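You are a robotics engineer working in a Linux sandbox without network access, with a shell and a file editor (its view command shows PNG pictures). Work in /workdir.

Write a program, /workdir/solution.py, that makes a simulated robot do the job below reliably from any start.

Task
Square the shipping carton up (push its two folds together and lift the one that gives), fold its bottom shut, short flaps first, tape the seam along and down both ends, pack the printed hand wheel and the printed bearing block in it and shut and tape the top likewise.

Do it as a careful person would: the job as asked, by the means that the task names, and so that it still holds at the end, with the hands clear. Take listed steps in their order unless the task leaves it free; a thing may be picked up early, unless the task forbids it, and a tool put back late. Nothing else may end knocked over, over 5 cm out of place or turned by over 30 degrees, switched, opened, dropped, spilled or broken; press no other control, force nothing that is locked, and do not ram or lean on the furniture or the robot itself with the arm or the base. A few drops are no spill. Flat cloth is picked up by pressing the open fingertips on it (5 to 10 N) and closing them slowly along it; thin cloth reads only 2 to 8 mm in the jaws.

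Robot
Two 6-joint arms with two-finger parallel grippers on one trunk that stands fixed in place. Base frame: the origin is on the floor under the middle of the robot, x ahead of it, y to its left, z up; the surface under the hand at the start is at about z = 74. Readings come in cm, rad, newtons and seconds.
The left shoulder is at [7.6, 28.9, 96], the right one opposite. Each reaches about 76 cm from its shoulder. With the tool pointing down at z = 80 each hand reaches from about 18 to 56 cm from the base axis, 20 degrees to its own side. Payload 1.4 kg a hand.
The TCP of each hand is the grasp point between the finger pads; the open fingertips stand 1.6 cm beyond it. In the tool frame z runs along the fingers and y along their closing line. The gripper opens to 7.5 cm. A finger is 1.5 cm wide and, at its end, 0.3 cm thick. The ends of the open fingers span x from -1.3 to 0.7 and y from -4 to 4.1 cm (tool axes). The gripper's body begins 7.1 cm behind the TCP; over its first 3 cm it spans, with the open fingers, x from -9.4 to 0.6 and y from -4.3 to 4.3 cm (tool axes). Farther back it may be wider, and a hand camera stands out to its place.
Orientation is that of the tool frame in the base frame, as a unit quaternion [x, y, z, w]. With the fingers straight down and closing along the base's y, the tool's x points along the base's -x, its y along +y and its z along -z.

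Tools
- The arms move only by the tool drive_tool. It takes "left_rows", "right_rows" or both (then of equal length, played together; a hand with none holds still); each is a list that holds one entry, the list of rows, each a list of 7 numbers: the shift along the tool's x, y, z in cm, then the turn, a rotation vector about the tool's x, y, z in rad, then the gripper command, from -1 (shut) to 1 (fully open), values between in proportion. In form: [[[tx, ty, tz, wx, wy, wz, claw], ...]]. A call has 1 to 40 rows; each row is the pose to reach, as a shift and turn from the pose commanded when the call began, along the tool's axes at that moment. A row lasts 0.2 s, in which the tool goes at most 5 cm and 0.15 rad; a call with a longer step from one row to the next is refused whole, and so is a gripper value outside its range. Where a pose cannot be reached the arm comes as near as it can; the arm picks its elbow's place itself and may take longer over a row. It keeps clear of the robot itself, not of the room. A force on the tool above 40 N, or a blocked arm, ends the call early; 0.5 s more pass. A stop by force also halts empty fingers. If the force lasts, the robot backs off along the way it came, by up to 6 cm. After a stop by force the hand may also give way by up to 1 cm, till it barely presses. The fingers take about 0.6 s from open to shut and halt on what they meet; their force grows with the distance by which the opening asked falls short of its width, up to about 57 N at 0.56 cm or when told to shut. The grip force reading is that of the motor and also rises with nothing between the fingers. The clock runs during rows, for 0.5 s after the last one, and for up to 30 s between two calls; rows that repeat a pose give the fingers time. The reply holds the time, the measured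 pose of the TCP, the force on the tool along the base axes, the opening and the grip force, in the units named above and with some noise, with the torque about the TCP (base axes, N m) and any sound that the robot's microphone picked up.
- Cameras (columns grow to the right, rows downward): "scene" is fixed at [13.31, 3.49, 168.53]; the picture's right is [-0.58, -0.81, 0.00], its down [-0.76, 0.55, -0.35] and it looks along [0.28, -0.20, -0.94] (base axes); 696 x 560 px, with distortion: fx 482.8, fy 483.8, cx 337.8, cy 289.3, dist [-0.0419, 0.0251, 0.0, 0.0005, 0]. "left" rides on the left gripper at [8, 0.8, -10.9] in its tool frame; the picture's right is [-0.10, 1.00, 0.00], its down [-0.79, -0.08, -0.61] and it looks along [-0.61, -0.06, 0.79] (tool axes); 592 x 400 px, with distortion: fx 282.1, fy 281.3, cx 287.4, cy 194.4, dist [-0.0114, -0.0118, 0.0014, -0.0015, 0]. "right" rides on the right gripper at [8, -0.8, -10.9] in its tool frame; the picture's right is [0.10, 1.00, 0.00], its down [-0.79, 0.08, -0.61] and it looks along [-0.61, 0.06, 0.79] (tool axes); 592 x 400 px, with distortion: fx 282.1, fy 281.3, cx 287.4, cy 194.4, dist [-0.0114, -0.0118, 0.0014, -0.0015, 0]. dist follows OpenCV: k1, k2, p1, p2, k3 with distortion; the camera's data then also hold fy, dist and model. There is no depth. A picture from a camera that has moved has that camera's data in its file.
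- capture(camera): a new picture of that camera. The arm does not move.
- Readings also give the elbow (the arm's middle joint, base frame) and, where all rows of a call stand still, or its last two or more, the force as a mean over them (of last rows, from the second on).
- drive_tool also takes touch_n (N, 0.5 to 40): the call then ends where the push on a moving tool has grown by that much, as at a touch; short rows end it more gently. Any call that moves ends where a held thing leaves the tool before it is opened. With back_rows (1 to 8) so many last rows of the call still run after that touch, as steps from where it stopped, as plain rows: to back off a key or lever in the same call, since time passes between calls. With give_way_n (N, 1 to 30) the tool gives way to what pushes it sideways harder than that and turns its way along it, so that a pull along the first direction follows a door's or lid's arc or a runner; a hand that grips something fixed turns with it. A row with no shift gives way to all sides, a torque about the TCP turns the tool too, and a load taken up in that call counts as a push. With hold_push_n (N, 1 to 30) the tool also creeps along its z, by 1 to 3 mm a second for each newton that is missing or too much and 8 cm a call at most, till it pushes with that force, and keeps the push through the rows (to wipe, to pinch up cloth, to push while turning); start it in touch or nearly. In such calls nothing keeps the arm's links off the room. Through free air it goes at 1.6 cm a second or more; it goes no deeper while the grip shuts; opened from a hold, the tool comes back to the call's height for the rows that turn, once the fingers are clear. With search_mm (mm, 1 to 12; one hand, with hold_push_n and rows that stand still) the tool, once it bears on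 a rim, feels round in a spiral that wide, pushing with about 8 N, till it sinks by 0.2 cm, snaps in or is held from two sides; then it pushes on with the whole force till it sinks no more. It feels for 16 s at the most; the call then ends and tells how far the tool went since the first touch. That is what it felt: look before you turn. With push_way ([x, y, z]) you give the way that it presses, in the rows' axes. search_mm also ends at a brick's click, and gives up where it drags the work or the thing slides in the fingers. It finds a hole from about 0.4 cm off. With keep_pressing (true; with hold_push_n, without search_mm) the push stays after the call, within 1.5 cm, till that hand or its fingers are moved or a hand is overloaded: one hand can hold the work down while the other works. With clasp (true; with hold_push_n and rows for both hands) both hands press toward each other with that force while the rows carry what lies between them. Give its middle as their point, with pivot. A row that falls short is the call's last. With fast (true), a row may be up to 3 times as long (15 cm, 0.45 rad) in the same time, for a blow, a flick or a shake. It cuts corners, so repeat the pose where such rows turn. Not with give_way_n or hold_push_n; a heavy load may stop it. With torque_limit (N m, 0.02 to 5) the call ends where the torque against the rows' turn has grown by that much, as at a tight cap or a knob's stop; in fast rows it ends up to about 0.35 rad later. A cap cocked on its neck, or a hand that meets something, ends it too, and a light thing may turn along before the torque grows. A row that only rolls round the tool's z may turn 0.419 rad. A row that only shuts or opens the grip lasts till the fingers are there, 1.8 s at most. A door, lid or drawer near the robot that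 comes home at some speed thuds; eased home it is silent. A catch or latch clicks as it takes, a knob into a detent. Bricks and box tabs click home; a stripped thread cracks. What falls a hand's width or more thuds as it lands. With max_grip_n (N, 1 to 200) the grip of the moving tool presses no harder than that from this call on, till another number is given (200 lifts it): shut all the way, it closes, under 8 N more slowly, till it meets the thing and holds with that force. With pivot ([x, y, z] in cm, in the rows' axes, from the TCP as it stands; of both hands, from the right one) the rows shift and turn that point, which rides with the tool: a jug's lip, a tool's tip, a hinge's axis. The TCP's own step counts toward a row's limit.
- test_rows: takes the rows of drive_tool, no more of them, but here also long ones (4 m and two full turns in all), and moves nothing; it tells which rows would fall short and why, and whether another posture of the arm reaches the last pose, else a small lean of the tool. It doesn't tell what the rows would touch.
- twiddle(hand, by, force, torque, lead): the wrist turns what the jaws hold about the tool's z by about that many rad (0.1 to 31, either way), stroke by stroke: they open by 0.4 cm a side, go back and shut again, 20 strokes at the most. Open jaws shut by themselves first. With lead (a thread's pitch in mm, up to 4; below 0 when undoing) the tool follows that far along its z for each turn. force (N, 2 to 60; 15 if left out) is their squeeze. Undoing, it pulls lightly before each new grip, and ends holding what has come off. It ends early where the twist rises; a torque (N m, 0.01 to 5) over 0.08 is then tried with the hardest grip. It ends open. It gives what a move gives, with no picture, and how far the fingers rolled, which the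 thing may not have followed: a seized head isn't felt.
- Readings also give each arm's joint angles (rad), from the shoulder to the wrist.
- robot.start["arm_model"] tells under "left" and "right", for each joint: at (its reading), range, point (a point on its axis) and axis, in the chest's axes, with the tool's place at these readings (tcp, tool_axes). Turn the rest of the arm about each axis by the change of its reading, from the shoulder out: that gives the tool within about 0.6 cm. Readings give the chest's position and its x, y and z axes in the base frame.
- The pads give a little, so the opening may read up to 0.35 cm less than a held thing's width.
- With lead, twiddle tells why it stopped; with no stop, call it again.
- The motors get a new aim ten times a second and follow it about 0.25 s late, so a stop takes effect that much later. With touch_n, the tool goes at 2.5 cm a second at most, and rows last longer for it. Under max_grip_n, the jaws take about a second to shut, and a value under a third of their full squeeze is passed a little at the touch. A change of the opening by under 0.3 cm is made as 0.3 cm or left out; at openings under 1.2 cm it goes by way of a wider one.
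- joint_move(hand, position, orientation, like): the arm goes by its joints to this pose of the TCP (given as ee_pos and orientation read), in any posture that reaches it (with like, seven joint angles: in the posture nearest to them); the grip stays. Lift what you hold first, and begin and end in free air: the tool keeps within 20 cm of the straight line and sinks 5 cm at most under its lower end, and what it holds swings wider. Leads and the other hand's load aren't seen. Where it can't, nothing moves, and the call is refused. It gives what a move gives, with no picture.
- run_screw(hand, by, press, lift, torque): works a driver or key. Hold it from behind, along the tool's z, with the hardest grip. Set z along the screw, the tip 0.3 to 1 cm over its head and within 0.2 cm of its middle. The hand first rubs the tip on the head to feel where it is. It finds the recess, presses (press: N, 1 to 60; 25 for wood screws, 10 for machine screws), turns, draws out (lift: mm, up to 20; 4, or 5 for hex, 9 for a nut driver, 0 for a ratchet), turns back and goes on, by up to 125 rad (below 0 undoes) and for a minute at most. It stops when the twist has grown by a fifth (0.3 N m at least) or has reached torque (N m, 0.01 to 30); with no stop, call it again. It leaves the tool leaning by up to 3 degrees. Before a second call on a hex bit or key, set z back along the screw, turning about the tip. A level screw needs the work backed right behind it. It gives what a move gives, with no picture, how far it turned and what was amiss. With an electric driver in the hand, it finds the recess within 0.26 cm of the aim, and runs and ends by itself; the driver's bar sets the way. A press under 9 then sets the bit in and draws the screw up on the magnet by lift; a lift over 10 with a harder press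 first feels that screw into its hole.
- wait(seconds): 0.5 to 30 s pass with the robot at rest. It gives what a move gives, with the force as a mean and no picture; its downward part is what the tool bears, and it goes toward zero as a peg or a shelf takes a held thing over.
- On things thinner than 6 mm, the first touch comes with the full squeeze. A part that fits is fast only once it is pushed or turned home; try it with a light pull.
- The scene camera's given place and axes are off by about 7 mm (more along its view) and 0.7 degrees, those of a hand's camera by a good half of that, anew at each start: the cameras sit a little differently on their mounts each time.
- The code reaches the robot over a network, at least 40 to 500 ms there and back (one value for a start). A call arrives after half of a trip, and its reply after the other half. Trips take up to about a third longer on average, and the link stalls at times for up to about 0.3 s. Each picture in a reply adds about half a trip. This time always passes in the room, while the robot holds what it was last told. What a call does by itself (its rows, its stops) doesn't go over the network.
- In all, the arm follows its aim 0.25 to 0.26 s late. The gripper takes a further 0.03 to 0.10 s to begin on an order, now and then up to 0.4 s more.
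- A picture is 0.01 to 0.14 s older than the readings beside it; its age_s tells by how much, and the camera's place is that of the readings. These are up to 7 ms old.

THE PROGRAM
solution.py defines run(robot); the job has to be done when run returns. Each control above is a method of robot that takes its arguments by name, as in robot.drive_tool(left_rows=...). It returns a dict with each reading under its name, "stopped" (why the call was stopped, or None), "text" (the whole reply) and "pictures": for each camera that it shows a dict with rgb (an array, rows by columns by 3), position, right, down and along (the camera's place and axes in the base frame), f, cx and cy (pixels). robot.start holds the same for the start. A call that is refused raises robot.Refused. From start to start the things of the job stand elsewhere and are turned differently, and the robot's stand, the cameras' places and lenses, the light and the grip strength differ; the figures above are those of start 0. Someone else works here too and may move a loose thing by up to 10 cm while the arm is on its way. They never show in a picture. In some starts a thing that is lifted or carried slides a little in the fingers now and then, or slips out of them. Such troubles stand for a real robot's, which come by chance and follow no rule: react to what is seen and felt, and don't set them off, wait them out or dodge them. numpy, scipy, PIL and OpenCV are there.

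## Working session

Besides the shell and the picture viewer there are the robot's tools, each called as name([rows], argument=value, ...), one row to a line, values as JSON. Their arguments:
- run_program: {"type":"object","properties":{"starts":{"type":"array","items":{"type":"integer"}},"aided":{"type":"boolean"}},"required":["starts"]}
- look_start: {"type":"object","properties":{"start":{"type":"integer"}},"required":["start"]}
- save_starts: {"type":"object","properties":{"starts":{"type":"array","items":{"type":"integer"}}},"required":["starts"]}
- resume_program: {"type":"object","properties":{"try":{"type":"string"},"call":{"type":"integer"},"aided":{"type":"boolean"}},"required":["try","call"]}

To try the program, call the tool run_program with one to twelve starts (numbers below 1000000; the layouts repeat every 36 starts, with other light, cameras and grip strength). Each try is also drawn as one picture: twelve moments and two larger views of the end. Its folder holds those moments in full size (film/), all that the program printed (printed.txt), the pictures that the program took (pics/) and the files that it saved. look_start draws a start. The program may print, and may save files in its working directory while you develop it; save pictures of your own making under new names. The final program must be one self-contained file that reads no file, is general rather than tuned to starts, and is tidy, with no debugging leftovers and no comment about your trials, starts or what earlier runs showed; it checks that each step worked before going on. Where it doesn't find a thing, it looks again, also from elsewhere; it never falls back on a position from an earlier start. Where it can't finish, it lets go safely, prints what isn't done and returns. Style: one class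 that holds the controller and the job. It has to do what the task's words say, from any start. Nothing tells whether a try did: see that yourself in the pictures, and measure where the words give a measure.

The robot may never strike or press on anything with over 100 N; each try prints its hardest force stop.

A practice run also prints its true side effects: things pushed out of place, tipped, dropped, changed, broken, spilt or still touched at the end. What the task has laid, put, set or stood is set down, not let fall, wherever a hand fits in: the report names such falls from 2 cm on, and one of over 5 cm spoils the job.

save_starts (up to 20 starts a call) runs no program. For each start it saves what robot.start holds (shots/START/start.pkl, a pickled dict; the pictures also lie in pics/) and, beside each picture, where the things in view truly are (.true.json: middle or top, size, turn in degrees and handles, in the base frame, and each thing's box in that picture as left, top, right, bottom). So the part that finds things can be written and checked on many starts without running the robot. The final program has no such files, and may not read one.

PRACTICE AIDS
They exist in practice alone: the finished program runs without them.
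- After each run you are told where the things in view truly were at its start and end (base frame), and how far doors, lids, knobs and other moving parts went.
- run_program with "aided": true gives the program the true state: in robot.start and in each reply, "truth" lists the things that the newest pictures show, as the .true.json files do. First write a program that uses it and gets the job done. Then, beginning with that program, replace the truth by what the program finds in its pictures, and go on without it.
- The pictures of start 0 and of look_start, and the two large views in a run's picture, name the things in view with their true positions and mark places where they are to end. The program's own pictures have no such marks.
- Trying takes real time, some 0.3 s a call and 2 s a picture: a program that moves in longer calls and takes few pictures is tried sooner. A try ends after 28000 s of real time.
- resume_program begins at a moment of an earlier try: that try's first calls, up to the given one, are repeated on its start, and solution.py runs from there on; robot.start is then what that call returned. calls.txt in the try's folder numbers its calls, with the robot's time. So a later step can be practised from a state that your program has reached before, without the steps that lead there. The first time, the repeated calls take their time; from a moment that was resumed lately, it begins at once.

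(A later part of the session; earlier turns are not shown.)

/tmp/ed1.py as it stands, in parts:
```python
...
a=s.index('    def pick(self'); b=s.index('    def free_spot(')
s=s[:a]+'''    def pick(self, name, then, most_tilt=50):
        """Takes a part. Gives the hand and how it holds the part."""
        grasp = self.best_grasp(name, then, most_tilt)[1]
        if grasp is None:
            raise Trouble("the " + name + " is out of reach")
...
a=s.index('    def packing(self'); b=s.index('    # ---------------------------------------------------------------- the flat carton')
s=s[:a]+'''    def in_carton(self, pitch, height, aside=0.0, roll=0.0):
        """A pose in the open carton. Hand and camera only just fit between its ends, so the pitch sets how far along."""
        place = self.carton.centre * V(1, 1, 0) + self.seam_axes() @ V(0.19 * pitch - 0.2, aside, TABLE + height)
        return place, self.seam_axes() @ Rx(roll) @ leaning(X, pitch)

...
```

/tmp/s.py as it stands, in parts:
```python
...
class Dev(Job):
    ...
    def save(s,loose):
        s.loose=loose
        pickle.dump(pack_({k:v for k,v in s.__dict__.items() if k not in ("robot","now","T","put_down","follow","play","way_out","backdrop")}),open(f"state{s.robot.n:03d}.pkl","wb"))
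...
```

View /tmp/a.png

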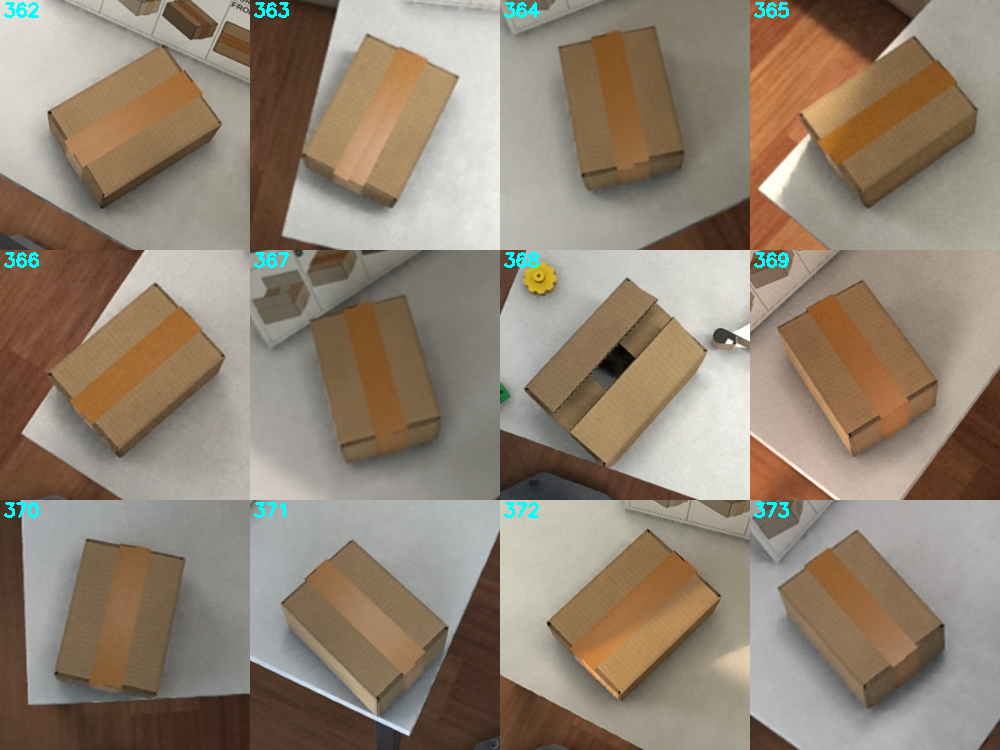

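View /workdir/runs/132_start368/film.png

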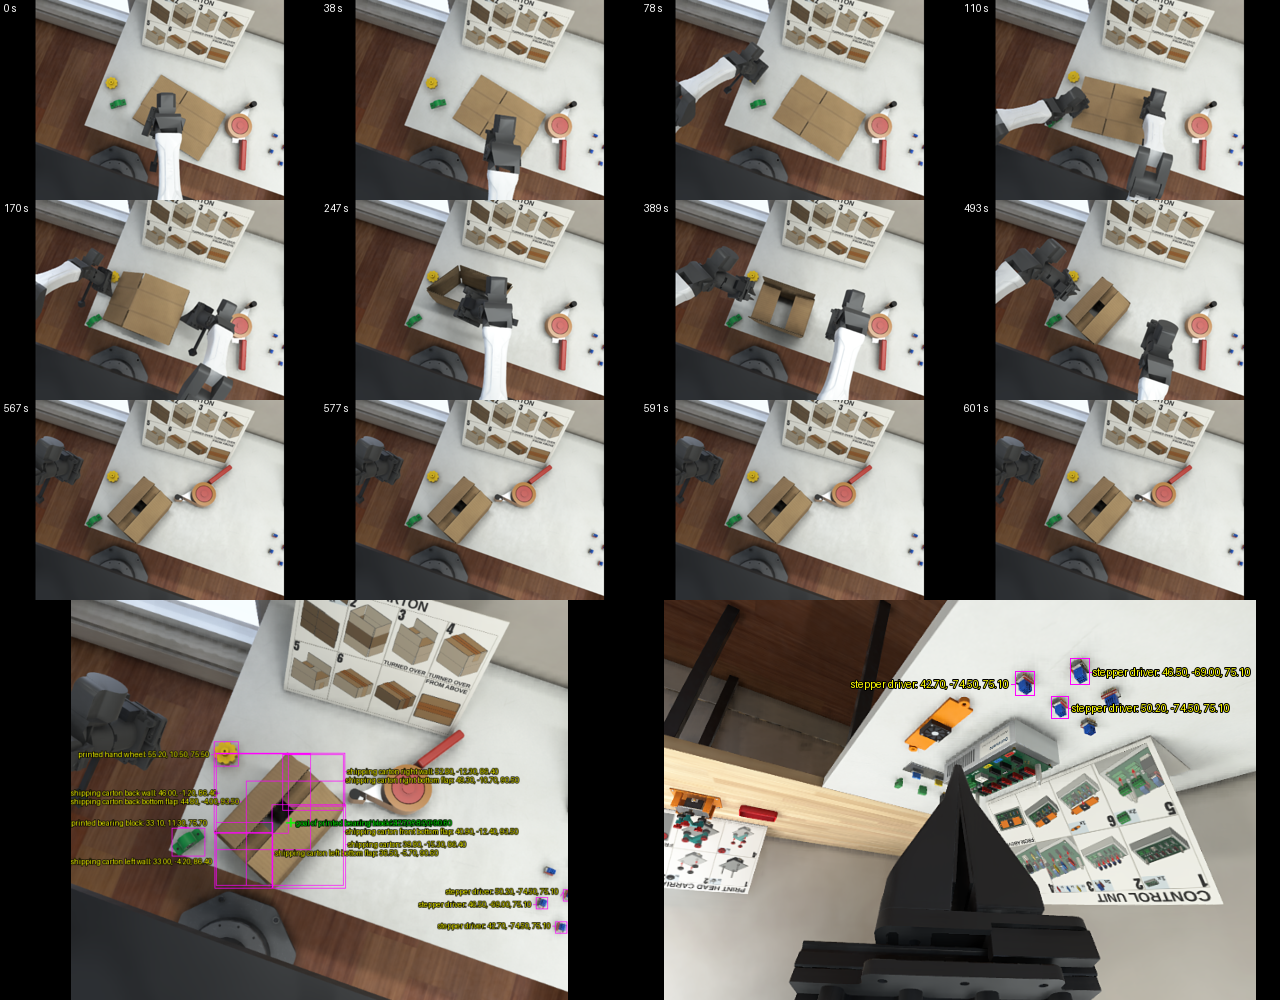

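```bash
cd /workdir && sed -n 165,192p runs/132_start368/calls.txt | cut -c1-200; ls runs/132_start368/pics | tail -40 | tr '\n' ' '; ls runs/132_start368 runs/132_start368/film; grep -n "def " src/5_tape.py
```

```text
165 510.3 s drive_tool
166 510.6 s capture
167 517.6 s drive_tool
168 524.8 s drive_tool
169 525.2 s capture
170 527.9 s drive_tool
171 530.1 s drive_tool
172 532.3 s drive_tool
173 537.2 s drive_tool
174 537.5 s capture
175 540.7 s drive_tool
176 542.3 s drive_tool
177 543.7 s drive_tool
178 545.1 s drive_tool
179 551.6 s drive_tool
180 553.3 s wait
181 555.1 s drive_tool
182 556.1 s drive_tool
183 558.0 s drive_tool
184 560.5 s drive_tool
185 561.5 s joint_move
186 561.8 s capture
187 565.8 s drive_tool
188 566.7 s joint_move
189 567.0 s capture
190 569.4 s wait
191 569.8 s capture
192 572.9 s wait
154_scene.json 154_scene.png 157_scene.json 157_scene.png 164_scene.json 164_scene.png 166_scene.json 166_scene.png 185_scene.json 185_scene.png 187_right.json 187_right.png 194_scene.json 194_scene.png 197_right.json 197_right.png 202_scene.json 202_scene.png 214_scene.json 214_scene.png 217_scene.json 217_scene.png 219_scene.json 219_scene.png 221_scene.json 221_scene.png 223_scene.json 223_scene.png 225_scene.json 225_scene.png 227_scene.json 227_scene.png 229_scene.json 229_scene.png 231_scene.json 231_scene.png 233_scene.json 233_scene.png 235_scene.json 235_scene.png runs/132_start368:
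calls.txt
film
film.png
pics
printed.txt
solution.py

runs/132_start368/film:
00_0s.png
01_38s.png
02_78s.png
03_110s.png
04_170s.png
05_247s.png
06_389s.png
07_493s.png
08_567s.png
09_577s.png
10_591s.png
11_601s.png
4:    def gun_pose(gun, hold, grip=GUN_GRIP):
8:    def gun_load(hold, grip):
11:    def taping_ease(self, gun):
16:    def take_gun(self, hold, grip=GUN_GRIP):
31:    def lift_gun(self, hold, grip=GUN_GRIP):
34:    def bring_gun(self, goal, hold, grip=GUN_GRIP):
41:    def carrying(pose, hold, grip, share=1.0):
44:    def set_gun_down(self, gun, hold, grip=GUN_GRIP):
51:    def swivel_gun(self, goal):
72:    def gun_places(self):
78:    def gun_rest(self):
86:    def seam_axes(self):
90:    def roller_pose(self, place, pitch):
96:    def roller_command(self, place, pitch, force=(0, 0, 0)):
101:    def roller(self):
106:    def roll(self, place, pitch, force=(0, 0, 0), steer=(1, 1, 1), tries=1, speed=0.8):
118:    def feel(self, place, pitch, toward, force=2.5):
128:    def gun_joints(self, way):
133:    def press_seam(self, along, stops, skews, way):
146:    def flap_press(self):
150:    def anchor_press(self):
154:    def bear_down(self, poses):
165:    def leave_seam(self):
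173:    def tape(self):
201:    def tape_wall(self, along, pitch, force, heights):
216:    def feel_for_carton(self):
225:    def roll_top(self, along, force=7):
233:    def land(self, along):
240:    def tape_far_end(self):
242:        def climb():
252:    def tape_top(self):
269:    def tape_near_end(self):
285:    def next_step(self):
335:    def let_loose(self):
351:    def attempt(self, *actions):
361:    def run(self):
374:def run(robot):
```

```bash
cd /workdir && sed -n 1,260p src/5_tape.py
```

```text
    # ---------------------------------------------------------------- the tape gun

    @staticmethod
    def gun_pose(gun, hold, grip=GUN_GRIP):
        return gun.centre + Rz(gun.yaw) @ grip, Rz(gun.yaw) @ hold

    @staticmethod
    def gun_load(hold, grip):
        return np.column_stack([(GUN_BALLS[:, :3] - grip) @ hold, GUN_BALLS[:, 3]])

    def taping_ease(self, gun):
        """How well the right hand can take the gun for taping as it lies."""
        pose = self.gun_pose(gun, GUN_HOLD)
        return self.ease("right", [pose, self.above(pose, 8)], 5.2, ("gun", "arm"))

    def take_gun(self, hold, grip=GUN_GRIP):
        """Takes the gun by its handle. Gives the place where it lay."""
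        self.travel({"right": (*self.above(self.gun_pose(self.things["gun"], hold, grip), 8), 6.5)})
        gun = self.see_close("right", "gun")
        self.gun_home, self.gun_taken = self.gun_home if self.gun_taken else gun, True
        pose = self.gun_pose(gun, hold, grip)
        self.follow({"right": [self.above(pose, 5), pose]}, speed=1.5)
        del self.things["gun"]
        if not 1.5 < self.grip(0, "right") < 3.2:
            self.follow({"right": [(*pose, 6.5), self.above(pose, 8)]})
            raise Trouble("the fingers missed the gun's handle")
        self.load["right"] = self.gun_load(hold, grip)
        self.put_down["right"] = lambda: self.bring_gun(gun, hold, grip)
        return gun

    def lift_gun(self, hold, grip=GUN_GRIP):
        self.follow({"right": [self.carrying(self.shifted("right", 7 * Z), hold, grip)]}, speed=1.2, hold=0)

    def bring_gun(self, goal, hold, grip=GUN_GRIP):
        self.give_room("right")
        pose = self.gun_pose(goal, hold, grip)
        self.travel({"right": self.carrying((pose[0] + 7 * Z, pose[1]), hold, grip)}, speed=2.5)
        self.set_gun_down(goal, hold, grip)

    @staticmethod
    def carrying(pose, hold, grip, share=1.0):
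        return pushing("right", pose, ((GUN_MIDDLE - grip) @ hold, share * GUN_WEIGHT * Z))

    def set_gun_down(self, gun, hold, grip=GUN_GRIP):
        pose = self.gun_pose(gun, hold, grip)
        self.follow({"right": [self.carrying((pose[0] + 0.6 * Z, pose[1]), hold, grip), pose]}, speed=1)
        self.let_go("right", "gun")
        self.things["gun"] = gun
        self.follow({"right": [self.above(pose, 8)]}, hold=0)

    def swivel_gun(self, goal):
        """Takes the gun by its handle and lays it at the goal, or where it can be taken anew to get there."""
        gun, options = self.things["gun"], []
        for (flip, pitch), roll, back, place in product(
                chain(product([0], (0, 12, 24, 36)), product([180], (0, 12, -12, -24))), (0, -10, -20), (0, 2.5),
                [goal] + self.gun_places()[::4]):
            hold, grip = Rx(roll) @ Ry(-pitch) @ DOWN @ Rz(flip), GUN_GRIP - back * X
            poses = [self.gun_pose(thing, hold, grip) for thing in (gun, place)]
            ease = self.ease("right", poses + [self.above(pose, 8) for pose in poses], 5.2, ("gun", "arm"))
            detour = flip / 600 + (place is not goal) * (0.7 + abs(place.yaw - goal.yaw) / 300)
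            options.append((min(ease, 5 * ease) - abs(pitch) / 200 - back / 10 + roll / 50 - detour, hold, grip, place))
        _, hold, grip, goal = top_rated(options)
        gun = self.take_gun(hold, grip)
        first, last = (self.gun_pose(place, hold, grip) for place in (gun, goal))
        if abs(first[0][1] - last[0][1]) > 12 or not -25 < wrap(gun.yaw) < 90:
            self.lift_gun(hold, grip)
            return self.bring_gun(goal, hold, grip)
        self.follow({"right": [self.carrying((p + 2 * Z, R), hold, grip) for p, R in
                               (first, between(first, last, 0.5), last)]}, speed=1.2, turn=0.09, hold=0)
        self.set_gun_down(goal, hold, grip)

    def gun_places(self):
        """Free places near the gun's home, with its nose swung ever farther to the left."""
        handle = self.gun_pose(self.gun_home, DOWN)[0]
        handle[0] = min(handle[0], max(self.edge + 11, 33))
        return [Thing(handle - Rz(yaw) @ GUN_GRIP, yaw) for yaw in range(20, 85, 5)]

    def gun_rest(self):
        """Where to lay the gun so that the hand gets the grip that taping needs: at home, or swung round near it."""
        if self.taping_ease(self.gun_home) >= 0.9:
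            return self.gun_home
        return max(self.gun_places(), key=lambda place: self.taping_ease(place) - place.yaw / 1000)

    # ---------------------------------------------------------------- taping

    def seam_axes(self):
        """Axes along the seam away from the robot, to its left and up."""
        return Rz(self.long_axis())

    def roller_pose(self, place, pitch):
        """The hand's pose that puts the gun's roller at a place, given in the seam's axes from the middle of the top.
        An offset to the side comes mostly from the gun sitting askew in the fingers."""
        gun = self.seam_axes() @ Ry(pitch) @ Rx(90) @ Ry(2 * self.offset[1])
        return self.rim() + BOARD / 2 * Z + self.seam_axes() @ place + gun @ (GUN_GRIP - ROLLER), gun @ GUN_HOLD

    def roller_command(self, place, pitch, force=(0, 0, 0)):
        return pushing("right", self.roller_pose(place + self.trim + self.offset, pitch),
                       ((GUN_MIDDLE - GUN_GRIP) @ GUN_HOLD, GUN_WEIGHT * Z),
                       ((ROLLER - GUN_GRIP) @ GUN_HOLD, self.seam_axes() @ force))

    def roller(self):
        """Where the readings put the roller, in the seam's axes."""
        p, R = self.pose("right")
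        return (p + R @ GUN_HOLD.T @ (ROLLER - GUN_GRIP) - self.rim() - BOARD / 2 * Z) @ self.seam_axes() - self.offset

    def roll(self, place, pitch, force=(0, 0, 0), steer=(1, 1, 1), tries=1, speed=0.8):
        """Moves the roller and corrects its place along the axes that are steered. Counts the rips of drawn tape."""
        rips = 0
        for _ in range(tries):
            self.follow({"right": [self.roller_command(place, pitch, force)]}, speed=speed)
            rips += self.heard.count("rip")
            error = (place - self.roller()) * steer
            self.trim = np.clip(self.trim + 0.7 * error, -2.5, 2.5)
            if np.abs(error).max() < 0.3:
                break
        return rips

    def feel(self, place, pitch, toward, force=2.5):
        """Pushes the gun on a face of the carton that it should meet at this place, and corrects the offset by that."""
        for depth in (0, 1.5, 3):
            self.roll(place + depth * toward, pitch, force * toward, 1 - np.abs(toward))
            beyond = (self.roller() - place) @ toward
            if beyond < depth + 0.6:
                self.offset = self.offset + beyond * toward
                return
        raise Trouble("the gun does not meet the carton")

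    def gun_joints(self, way):
        """The right arm's joint angles along a way of the roller, and the least room to their limits."""
        solved = [inverse("right", self.roller_pose(V(*place), pitch)) for *place, pitch in way]
        return np.array([q for q, _ in solved]), min(reach for _, reach in solved)

    def press_seam(self, along, stops, skews, way):
        """Ease and commands, one for each (height, force, opening), for the left hand to bear on both long flaps
        while the gun goes its way."""
        right, options = self.gun_joints(way)[0], []
        for skew, tilt in product(skews, (42, 50, 58)):
            R = leaning(heading(self.long_axis() + skew), tilt)
            poses = [(*touching("left", self.rim() + self.seam_axes() @ V(along, 0, BOARD / 2 + height), R, -force * Z,
                                V(0.6, 0, 1.6)), width) for height, force, width in stops]
            left = np.tile(inverse("left", poses[-1])[0], (len(way), 1))
            room = self.clearance("left", left, stops[-1][2], ("carton",), right).min()
            options.append((min(self.ease("left", poses), room / 2 + 0.5) + room / 1000, poses))
        return top_rated(options)

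    def flap_press(self):
        stops = (7, 0, 7.5), (4, 0, 7.5), (2, 6, 7), (1, 10.5, 6), (0.5, 13, 5.5), (0, 15, 5)
        return self.press_seam(-3, stops, (-25,), FAR_WAY)

    def anchor_press(self):
        stops = (5, 0, 1.5), (0.3, 0, 1.5), (0, 8, 1.5), (0, 13, 1.5), (0, 17, 1.5)
        return self.press_seam(5, stops, (-75, -60, -45), NEAR_WAY)

    def bear_down(self, poses):
        """Presses the left hand on the seam, through these poses or until it presses hard enough."""
        self.travel({"left": poses[0]})
        if self.way_out.get("right") is None:
            self.check_carton()
        self.way_out["left"] = lambda: self.follow({"left": [poses[1][:2], poses[0][:2]]}, speed=1.5, hold=0)
        for way in [poses[1:3]] + [[pose] for pose in poses[3:]]:
            self.follow({"left": way}, speed=1)
            if self.now["left_wrist_force"][2] > 24:
                return

    def leave_seam(self):
        """Takes the roller off the carton and upward, which cuts the tape."""
        along, _, height = self.roller()
        along += 2 * np.sign(along) * (height < 0)
        pitch = np.interp(along, (-11, -7, -2, 3, 9), (46, 50, 65, 78, 86))
        self.follow({"right": [self.roller_command(V(along, 0, height), pitch)]}, speed=0.8)
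        self.follow({"right": [self.roller_command(V(along, 0, 8), max(pitch, 60))]}, speed=1.5)

    def tape(self):
        """Holds the long flaps down and rolls tape up the far wall, along the seam and down the near wall."""
        self.trim, self.offset = np.zeros(3), np.zeros(3)
        self.give_room("right")
        rest = self.gun_rest()
        self.take_gun(GUN_HOLD)
        self.lift_gun(GUN_HOLD)
        self.bear_down(self.flap_press()[1])
        if self.tip("left")[2] > self.rim()[2] + 2.4:
            raise Trouble("the long flaps don't lie flat")
        self.set_flaps(1, 90)
        self.travel({"right": self.roller_command(V(7.5, -6, 5), 86)}, speed=2.5)
        self.way_out["right"] = self.leave_seam
        self.feel_for_carton()
        self.tape_wall(REACH, 88, -4.5 * X, (-2.6, -4, -5.2, -4, -2.6, -0.9))
        self.tape_far_end()
        self.way_out.pop("left")()
        self.travel({"left": self.shifted("left", self.seam_axes() @ V(-2, 20, 2))})
        self.tape_top()
        self.roll_top(-7.7, 2)
        self.bear_down(self.anchor_press()[1])
        self.tape_near_end()
        self.tape_wall(-REACH, 36, V(4.2, 0, -0.5), (-2.6, -1.2, -2.6, -4, -5.2))
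        self.rolled = True
        for hand in HANDS[::-1]:
            self.way_out.pop(hand)()
        self.bring_gun(rest, GUN_HOLD)

    def tape_wall(self, along, pitch, force, heights):
        """Rolls up and down a wall, and again a little to the side until the tape rips to the end of the way."""
        middle, total = self.offset[1], 0
        for attempt, aside in enumerate(ASIDE):
            self.offset[1] = middle + aside
            if attempt:
                self.roll(V(along + np.sign(along) * 0.8, 0, heights[0]), pitch, tries=2)
            rips = [self.roll(V(along, 0, height), pitch, force, (0, 1, 1)) for height in heights]
            total += sum(rips)
            if sum(rips) >= 2 and any(rips[-2:]):
                return
        if total < 4:
            raise Trouble("the tape does not take on the end wall")
        self.offset[1] = middle

    def feel_for_carton(self):
        """Touches the carton's top and far wall with the gun, to learn how far off the readings are."""
        self.roll(V(7.5, -6, 3.2), 86)
        self.feel(V(7.5, -6, ROLLER_RADIUS), 86, -Z, 3.5)
        across = V(7.5, -6, 3), V(REACH + 2, 0, 3)
        self.follow({"right": [self.roller_command(place, 87) for place in across]}, hold=0)
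        self.roll(V(REACH + 2, 0, -3), 88, tries=2, speed=1.5)
        self.feel(V(REACH, 0, -3), 88, -X)

    def roll_top(self, along, force=7):
        """Rolls to a place on the seam. Gives the count of rips, or None if the roller has dropped over an edge."""
        rips = self.roll(V(along, 0, ROLLER_RADIUS), np.interp(along, *SEAM_PITCH), -force * Z, (1, 1, 0))
        drop = ROLLER_RADIUS + 0.5 - self.roller()[2]
        if drop < 1:
            self.offset[2] -= drop
            return rips

    def land(self, along):
        """Sets the roller on the seam from above."""
        pitch = np.interp(along, *SEAM_PITCH)
        self.roll(V(along, 0, 3.2), pitch, tries=2)
        self.roll(V(along, 0, ROLLER_RADIUS), pitch, -3.5 * Z, (1, 1, 0))
        self.offset[2] += self.roller()[2] - ROLLER_RADIUS

    def tape_far_end(self):
        """Lifts the roller over the far edge, sets it down and rolls back to that edge."""
        def climb():
            self.trim[0] = 0
            self.roll(V(REACH + 0.8, 0, -0.5), 88, steer=(0, 1, 0))
            self.roll(V(REACH + 0.3, 0, 3.2), 86, tries=2)
            self.land(7.6)
        climb()
        for along in (7.6, 8.4, 9.1, 9.7, 10.2):
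            if self.roll_top(along) is None:
                return climb()

    def tape_top(self):
        """Rolls along the seam. Where the tape stops ripping, it sets the roller down anew, a little to the side."""
        along, ripped, attempt, middle = 7.6, 7.6, 0, self.offset[1]
        while along > -7.8:
            rips, reached = self.roll_top(along), self.roller()[0]
            along -= 0.9
            if rips and reached < ripped - 0.5:
                ripped, attempt, middle = reached, 0, self.offset[1]
            elif reached < ripped - 3.2:
```

```bash
cd /workdir && sed -n 260,380p src/5_tape.py; python3 - <<'E'
from PIL import Image
fs=['185_scene','187_right','194_scene','197_right','202_scene','214_scene']
ims=[Image.open(f'/workdir/runs/132_start368/pics/{f}.png').convert('RGB').resize((464,373)) for f in fs]
W=Image.new('RGB',(464*3,373*2))
for i,im in enumerate(ims): W.paste(im,(464*(i%3),373*(i//3)))
W.save('/tmp/a.png')
E
```

```text
            elif reached < ripped - 3.2:
                attempt += 1
                if attempt > 4:
                    raise Trouble("the tape does not take on the seam")
                self.trim[:2] = 0
                self.roll(V(reached, 0, 3.2), np.interp(reached, *SEAM_PITCH))
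                self.offset[1], along = middle + 1.25 * ASIDE[attempt], min(ripped + 0.5, 7.6)
                self.land(along)

    def tape_near_end(self):
        """Rolls on until the roller drops over the near edge, and feels for the wall below it."""
        for along in np.arange(-7.7, -15, -0.7):
            on_top = self.roller()[0]
            if self.roll_top(along, 6) is None:
                break
        else:
            raise Trouble("the gun does not find the near edge")
        self.offset[0] += max(self.roller()[0], on_top - 2.5) + REACH - 0.6  # it springs far out as it drops
        self.trim[0] = 0
        self.roll(V(-REACH - 1.2, 0, -1.5), 36, steer=(1, 1, 0))
        self.roll(V(-REACH - 1.2, 0, -3), 36, tries=2)
        self.feel(V(-REACH, 0, -3), 36, X)

    # ---------------------------------------------------------------- the job

    def next_step(self):
        """What is to be done next, by what was last seen: its name, the action and how often it may be tried."""
        carton, top = self.carton, self.taped > 0
        if not self.stands:
            return "find the things", self.survey, 3
        end, gun = "top" if top else "bottom", self.things["gun"]
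        if self.taped == 2:
            if np.linalg.norm(gun.centre - self.gun_home.centre) > 2.5 or abs(wrap(gun.yaw - self.gun_home.yaw)) > 14:
                return "put the tape gun back", lambda: self.swivel_gun(self.gun_home), 5
            return None
        if not standing(carton):
            if carton.shear < 30:
                return "open the flat carton", self.open_up, 16
            return "stand the carton " + ("on its bottom" if top else "up"), self.stand_up, 4
        if top != self.top_is_up():
            return "turn the carton over", self.tip_over, 4 * top
        for name in PARTS:
            fallen = "set down the " + name + " that fell into the carton"
            if top and name not in self.packed and not self.holds(self.things[name]):
                return "pack the " + name, lambda: self.pack(name), 6
            if top and name not in self.packed:
                return fallen, lambda: (self.repack if self.tries[fallen] < 5 else self.leave_fallen)(name), 9
        long, short = carton.flaps[int(top), ::2].min(), carton.flaps[int(top), 1::2].min()
        shorts, longs = (f"fold the {kind} {end} flaps" for kind in ("short", "long"))
        for_shorts, for_longs = (f"turn the carton for its {kind} {end} flaps" for kind in ("short", "long"))
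        spread, place = f"spread the long {end} flaps", self.stands[top][0] if top else self.square_place()
        across = self.stands_at(place, 90, np.clip(self.tries[for_shorts] / 2, 1 if top else 2, 2))
        # Short flaps that stand higher than this would jam the long ones.
        flat = 80 + 6 * across + 5 * self.tries[longs] - 2.5 * self.short_folds * (self.short_folds - 1)
        if long < 35 and short < flat:
            if not top and abs(carton.shear - 90) > 6 and carton.flaps[0, 1::2].max() < 20:
                if not self.stands_at(place, 90, 4):
                    return "turn the carton to square it", lambda: self.turn(place, 90), 4
                return "square the carton", self.twist, 5
            if not across:
                return for_shorts, lambda: self.turn(place, 90), 7
            if self.jammed or (short < 15 and 3.5 < carton.flaps[int(top), ::2].max() and not self.tries[spread]):
                return spread, self.spread, 4
            return shorts, lambda: self.fold(0), 10
        if long < 35:
            half_shut = carton.flaps[int(top), ::2].max() > 35
            if not self.stands_at(*self.stands[top], np.clip(self.tries[for_longs] / 2, 1 + half_shut, 2)):
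                return for_longs, lambda: self.turn(*self.stands[top]), 9
            return longs, lambda: self.fold(1), 4
        if not self.stands_at(*self.stands[top], 2) and self.tries["slide the carton to tape its " + end] < 3:
            return "slide the carton to tape its " + end, lambda: self.shove(*self.stands[top]), 3
        if self.taping_ease(gun) < 0.5:
            return "lay the gun ready", lambda: self.swivel_gun(self.gun_rest()), 10
        return "tape the " + end, self.tape, 5

    def let_loose(self):
        """After a trouble: draws the hands back and sets down what they still hold."""
        self.wait(1)
        if self.carton and not self.rolled:  # flaps that were held down spring back
            self.carton = self.carton._replace(flaps=np.minimum(self.carton.flaps, self.seen.flaps))
        for hand in HANDS:
            if self.load[hand] is not None and self.now[hand + "_width"] < 0.6:
                self.load[hand] = None
                del self.put_down[hand]
                if self.way_out.get(hand) == self.leave_seam:
                    del self.way_out[hand]
        for hand in HANDS[::-1]:
            self.attempt(lambda: self.withdraw(hand))
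        for put_down in list(self.put_down.values()):
            put_down()

    def attempt(self, *actions):
        """Runs the actions, up to the first trouble. Tells whether there was none."""
        try:
            for action in actions:
                action()
            return True
        except (Trouble, self.robot.Refused) as trouble:
            self.trouble = str(trouble)
            return False

    def run(self):
        while step := self.next_step():
            name, action, limit = step
            self.tries[name] += 1
            checks = [self.see_carton, self.find_missing] if self.stands else []
            if self.tries[name] > limit or not (self.attempt(action, *checks) or any(
                    self.attempt(self.let_loose, *checks) for _ in range(3))):
                self.attempt(self.let_loose)
                print("Not done: could not", name, "nor do what comes after it. Last trouble:", self.trouble)
                return
        print("Done: the carton is packed and taped.")


def run(robot):
    Job(robot).run()
```

View /tmp/a.png

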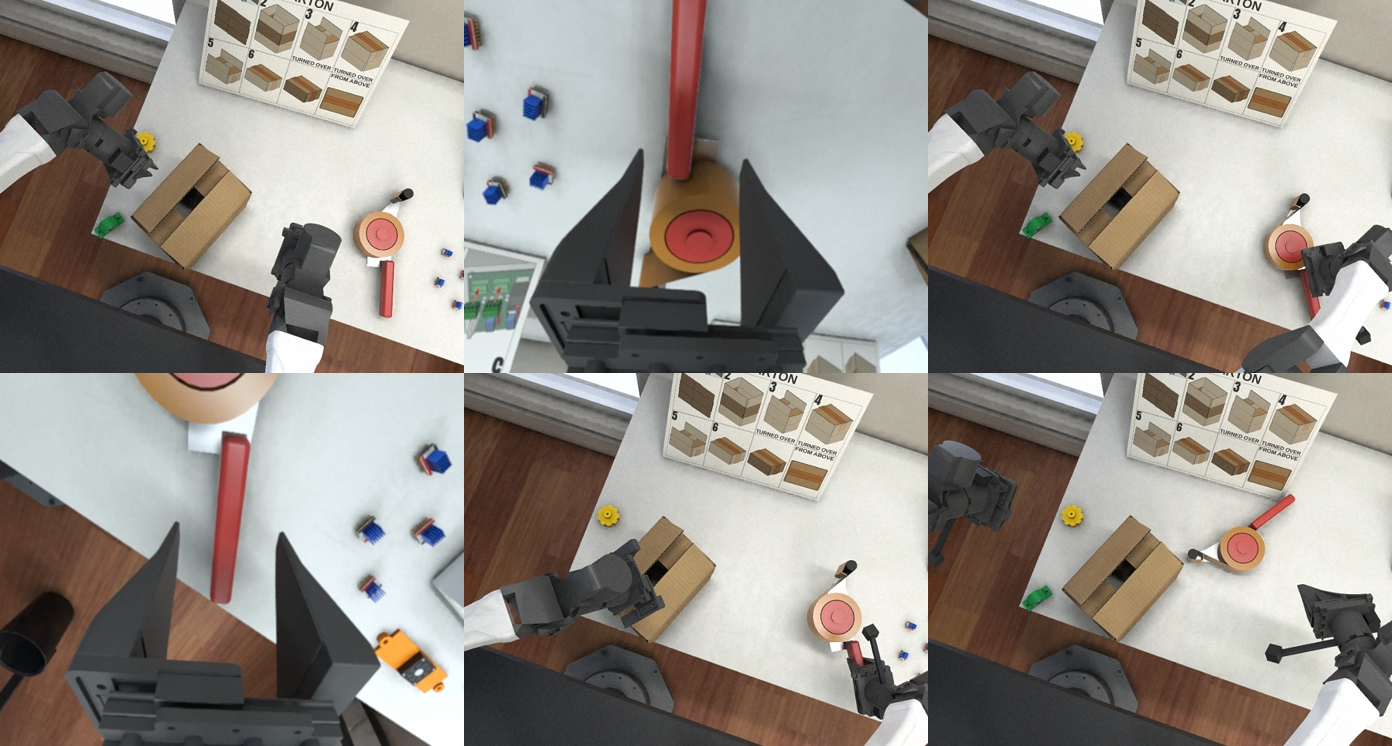

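```bash
cd /workdir && grep -n "GUN_\|ROLLER" src/1_geo.py src/1z_vision.py src/2_ctrl.py src/3_see.py | head -40; grep -n "    def " src/2_ctrl.py src/3_see.py src/4_steps.py | cut -c1-150; cat dev/sim.py | head -40; cat dev/build.py
```

```text
src/1_geo.py:263:GUN_BALLS = np.array([(3.6, 0.75, 0, 6), (-13, -1.85, 0, 3), (-9, -1.85, 0, 3), (-4.5, -1.85, 0, 3),
src/1_geo.py:265:GUN_GRIP = V(-6.5, -1.85, -0.5)
src/1_geo.py:266:GUN_HOLD = Ry(-10) @ DOWN @ Rz(180)  # the tool's axes in the gun's while taping
src/1_geo.py:267:GUN_WEIGHT, GUN_MIDDLE = 4.3, V(1.5, 0, 0)
src/1_geo.py:268:ROLLER, ROLLER_RADIUS = V(14.15, -5.05, 0), 1.2
src/1_geo.py:278:    balls = {"gun": GUN_BALLS, "wheel": np.array([(0, 0, -0.5, 2.8)]),
src/3_see.py:201:        off = np.linalg.norm(shift + (Rz(known.yaw + turned) - Rz(known.yaw)) @ GUN_GRIP * (name == "gun"))
src/2_ctrl.py:2:    def __init__(self, robot):
src/2_ctrl.py:29:    def read(self, hand):
src/2_ctrl.py:32:    def reading(self, hand):
src/2_ctrl.py:35:    def aim(self, hand):
src/2_ctrl.py:38:    def joints(self, hand):
src/2_ctrl.py:43:    def pose(self, hand):
src/2_ctrl.py:46:    def tip(self, hand):
src/2_ctrl.py:50:    def play(self, rows, **options):
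src/2_ctrl.py:88:    def settle(self, hand):
src/2_ctrl.py:97:    def follow(self, ways, speed=2.0, turn=0.11, hold=1, **options):
src/2_ctrl.py:110:    def touch(self, hand, goal, lead=1.0):
src/2_ctrl.py:124:    def shifted(self, hand, shift):
src/2_ctrl.py:127:    def grip(self, width, *hands, force=200):
src/2_ctrl.py:131:    def wait(self, seconds):
src/2_ctrl.py:136:    def foot(self, y):
src/2_ctrl.py:141:    def clearance(self, hand, q, width=None, without=(), other=None):
src/2_ctrl.py:164:    def route(self, hand, start, goal, other):
src/2_ctrl.py:168:        def path(bows, step):
src/2_ctrl.py:172:        def lack(q, margin, growth):
src/2_ctrl.py:178:        def cost(bows):
src/2_ctrl.py:184:        def slope(bows):
src/2_ctrl.py:196:    def travel(self, goals, speed=4.0):
src/2_ctrl.py:224:    def ease(self, hand, poses, width=None, without=("carton", "arm")):
src/2_ctrl.py:232:    def best_pair(self, options, width):
src/2_ctrl.py:238:        def merit(pair):
src/2_ctrl.py:244:    def give_room(self, hand):
src/2_ctrl.py:250:    def withdraw(self, hand):
src/3_see.py:3:    def capture(self, camera):
src/3_see.py:21:    def sight(self, hand, q, targets):
src/3_see.py:28:    def look(self, targets):
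src/3_see.py:49:    def views(self, targets, count=4):
src/3_see.py:75:    def survey(self):
src/3_see.py:87:    def see_layout(self):
src/3_see.py:99:    def see_table(self, view):
src/3_see.py:113:    def vantages(self, hand):
src/3_see.py:126:    def calibrate(self):
src/3_see.py:131:        def miss(x):
src/3_see.py:163:    def locate(self, view, name, near=None, least=0.5):
src/3_see.py:172:    def find(self, name):
src/3_see.py:186:    def holds(self, thing):
src/3_see.py:189:    def find_missing(self):
src/3_see.py:193:    def see_close(self, hand, name):
src/3_see.py:209:    def see_carton(self):
src/3_see.py:233:    def check_carton(self):
src/4_steps.py:4:    def grasps(name, thing, most_tilt=50):
src/4_steps.py:18:    def best_grasp(self, name, then, most_tilt=50):
src/4_steps.py:34:    def in_hand(thing, pose):
src/4_steps.py:38:    def placing(self, hand, name, grip, spot):
src/4_steps.py:50:    def above(pose, height=6):
src/4_steps.py:53:    def pick(self, name, then, most_tilt=50):
src/4_steps.py:70:    def take(self, hand, name, thing, pose, spot):
src/4_steps.py:82:    def free_spot(self, name, outlines, hands):
src/4_steps.py:99:    def store(self, name, spot):
src/4_steps.py:103:    def set_down(self, hand, name, grip, spot):
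src/4_steps.py:113:    def let_go(self, hand, name):
src/4_steps.py:120:    def clear_away(self, outlines):
src/4_steps.py:127:    def in_carton(self, pitch, height, aside=0.0, roll=0.0):
src/4_steps.py:132:    def way_in(self, pitch):
src/4_steps.py:136:    def enter(self, hand, over, inside):
src/4_steps.py:137:        def leave():
src/4_steps.py:144:    def packing(self, hand, name, grip, pitches=(0, 8, 15, 20)):
src/4_steps.py:154:    def pack(self, name):
src/4_steps.py:155:        def then(hand, grip):
src/4_steps.py:165:    def lay_in(self, hand, name, way):
src/4_steps.py:174:    def repack(self, name):
src/4_steps.py:176:        def grasp():
src/4_steps.py:192:    def leave_fallen(self, name):
src/4_steps.py:199:    def plan_stands(self):
src/4_steps.py:205:            def stand(x, y, yaw):
src/4_steps.py:225:    def work_room(self):
src/4_steps.py:232:    def flat_way(self):
src/4_steps.py:237:        def gun_room(place, turn):
src/4_steps.py:261:    def make_room(self, way):
src/4_steps.py:267:    def slide_along(self, way):
src/4_steps.py:272:        def presses(hand, back, tilt):
src/4_steps.py:291:    def fold_grip(hand, yaw, tilt=35):
src/4_steps.py:295:    def at_fold(self, hand, place, force=(0, 0, 0), tilt=35):
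src/4_steps.py:299:    def set_on_table(self, hand, place):
src/4_steps.py:305:    def open_up(self):
src/4_steps.py:313:    def open_flat(self, height):
src/4_steps.py:331:        def arc(angle, force, out=0):
src/4_steps.py:355:    def stand_up(self):
src/4_steps.py:368:            def hold(share, tipped, pitch, lift=0.0, width=0.0, out=0.0):
src/4_steps.py:395:    def pinch(self, *hands):
src/4_steps.py:403:    def long_axis(self, near=0):
src/4_steps.py:406:    def rim(self):
src/4_steps.py:410:    def top_is_up(self):
src/4_steps.py:413:    def flap(self, inward):
src/4_steps.py:418:    def set_flaps(self, long, angle):
src/4_steps.py:423:    def stands_at(self, place, yaw, leeway=1.0):
src/4_steps.py:427:    def turn(self, place, yaw):
src/4_steps.py:455:    def twist(self):
src/4_steps.py:467:        def grips(hand, tilt):
src/4_steps.py:500:    def spread(self):
src/4_steps.py:504:        def pushes(hand, far, tilt):
src/4_steps.py:516:    def inward(self, hand, long):
src/4_steps.py:520:    def fold_way(self, hand, long, fresh=HANDS):
src/4_steps.py:526:        def on_flap(angle, radius, share, gap=0.3):
src/4_steps.py:532:        def backing(depth, height, angle, radius, share, gap=0.3):
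src/4_steps.py:558:    def fold(self, long):
src/4_steps.py:588:    def clasp(self, stops):
src/4_steps.py:591:        def poses(hand, pitches):
src/4_steps.py:604:    def shove(self, place, yaw):
src/4_steps.py:614:    def tip_over(self):
src/4_steps.py:637:    def square_place(self):
src/4_steps.py:641:    def pack_place(self):
# offline dry run of a job step with an ideal arm
exec(open('/workdir/dev/env.py').read())
def dry(run,state):
    st=unpack_(pickle.load(open(rundir(run)+f'/state{state:03d}.pkl','rb')))
    class Dry(Job):
        def read(s,h): return s.command[h]
        def play(s,rows,**o):
            s.log.append(rows)
            for h,r in rows.items(): s.command[h]=nominal(h,r[-1][0],s.slack[h]); s.width[h]=r[-1][1]
        def grip(s,w,*hs,force=0):
            for h in hs: s.width[h]=w
            return 2
        def wait(s,t): pass
        def check_carton(s): pass
        def capture(s,c): return None
    j=Dry.__new__(Dry); j.__dict__.update(st); j.log=[]; j.put_down={}; j.way_out={}; j.backdrop=None; j.tries=Counter(j.tries)
    return j
#!/usr/bin/env python3
# build.py [stop=name_part] [steps=n] [run=NN start=S call=N] [chunk=n] [exp=xN] [final=1]
import sys,glob,pickle,base64; sys.path.insert(0,'/workdir/dev')
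def build(args):
    cfg={k:(int(v) if v.isdigit() else v) for k,v in (a.split('=') for a in args)}
    if 'run' in cfg:
        run=glob.glob(f"/workdir/runs/{cfg['run']:03d}_start{cfg.get('start','*')}")[0]
        cfg['state']=base64.b64encode(open(f"{run}/state{cfg['call']:03d}.pkl",'rb').read()).decode()
        print("resume",run.split('/')[-1],"call",cfg['call'])
    src="".join(open(f).read() for f in sorted(glob.glob('/workdir/src/[1-5]*.py'))).rstrip()+"\n"
    if 'final' not in cfg: src+=f"CFG={cfg!r}\n"+open('/workdir/dev/devx.py').read()
    if 'exp' in cfg: src+="\n"+open(f"/workdir/dev/{cfg['exp']}.py").read()
    compile(src,'solution.py','exec'); return src
if __name__=="__main__": src=build(sys.argv[1:]); open('/workdir/solution.py','w').write(src)
```

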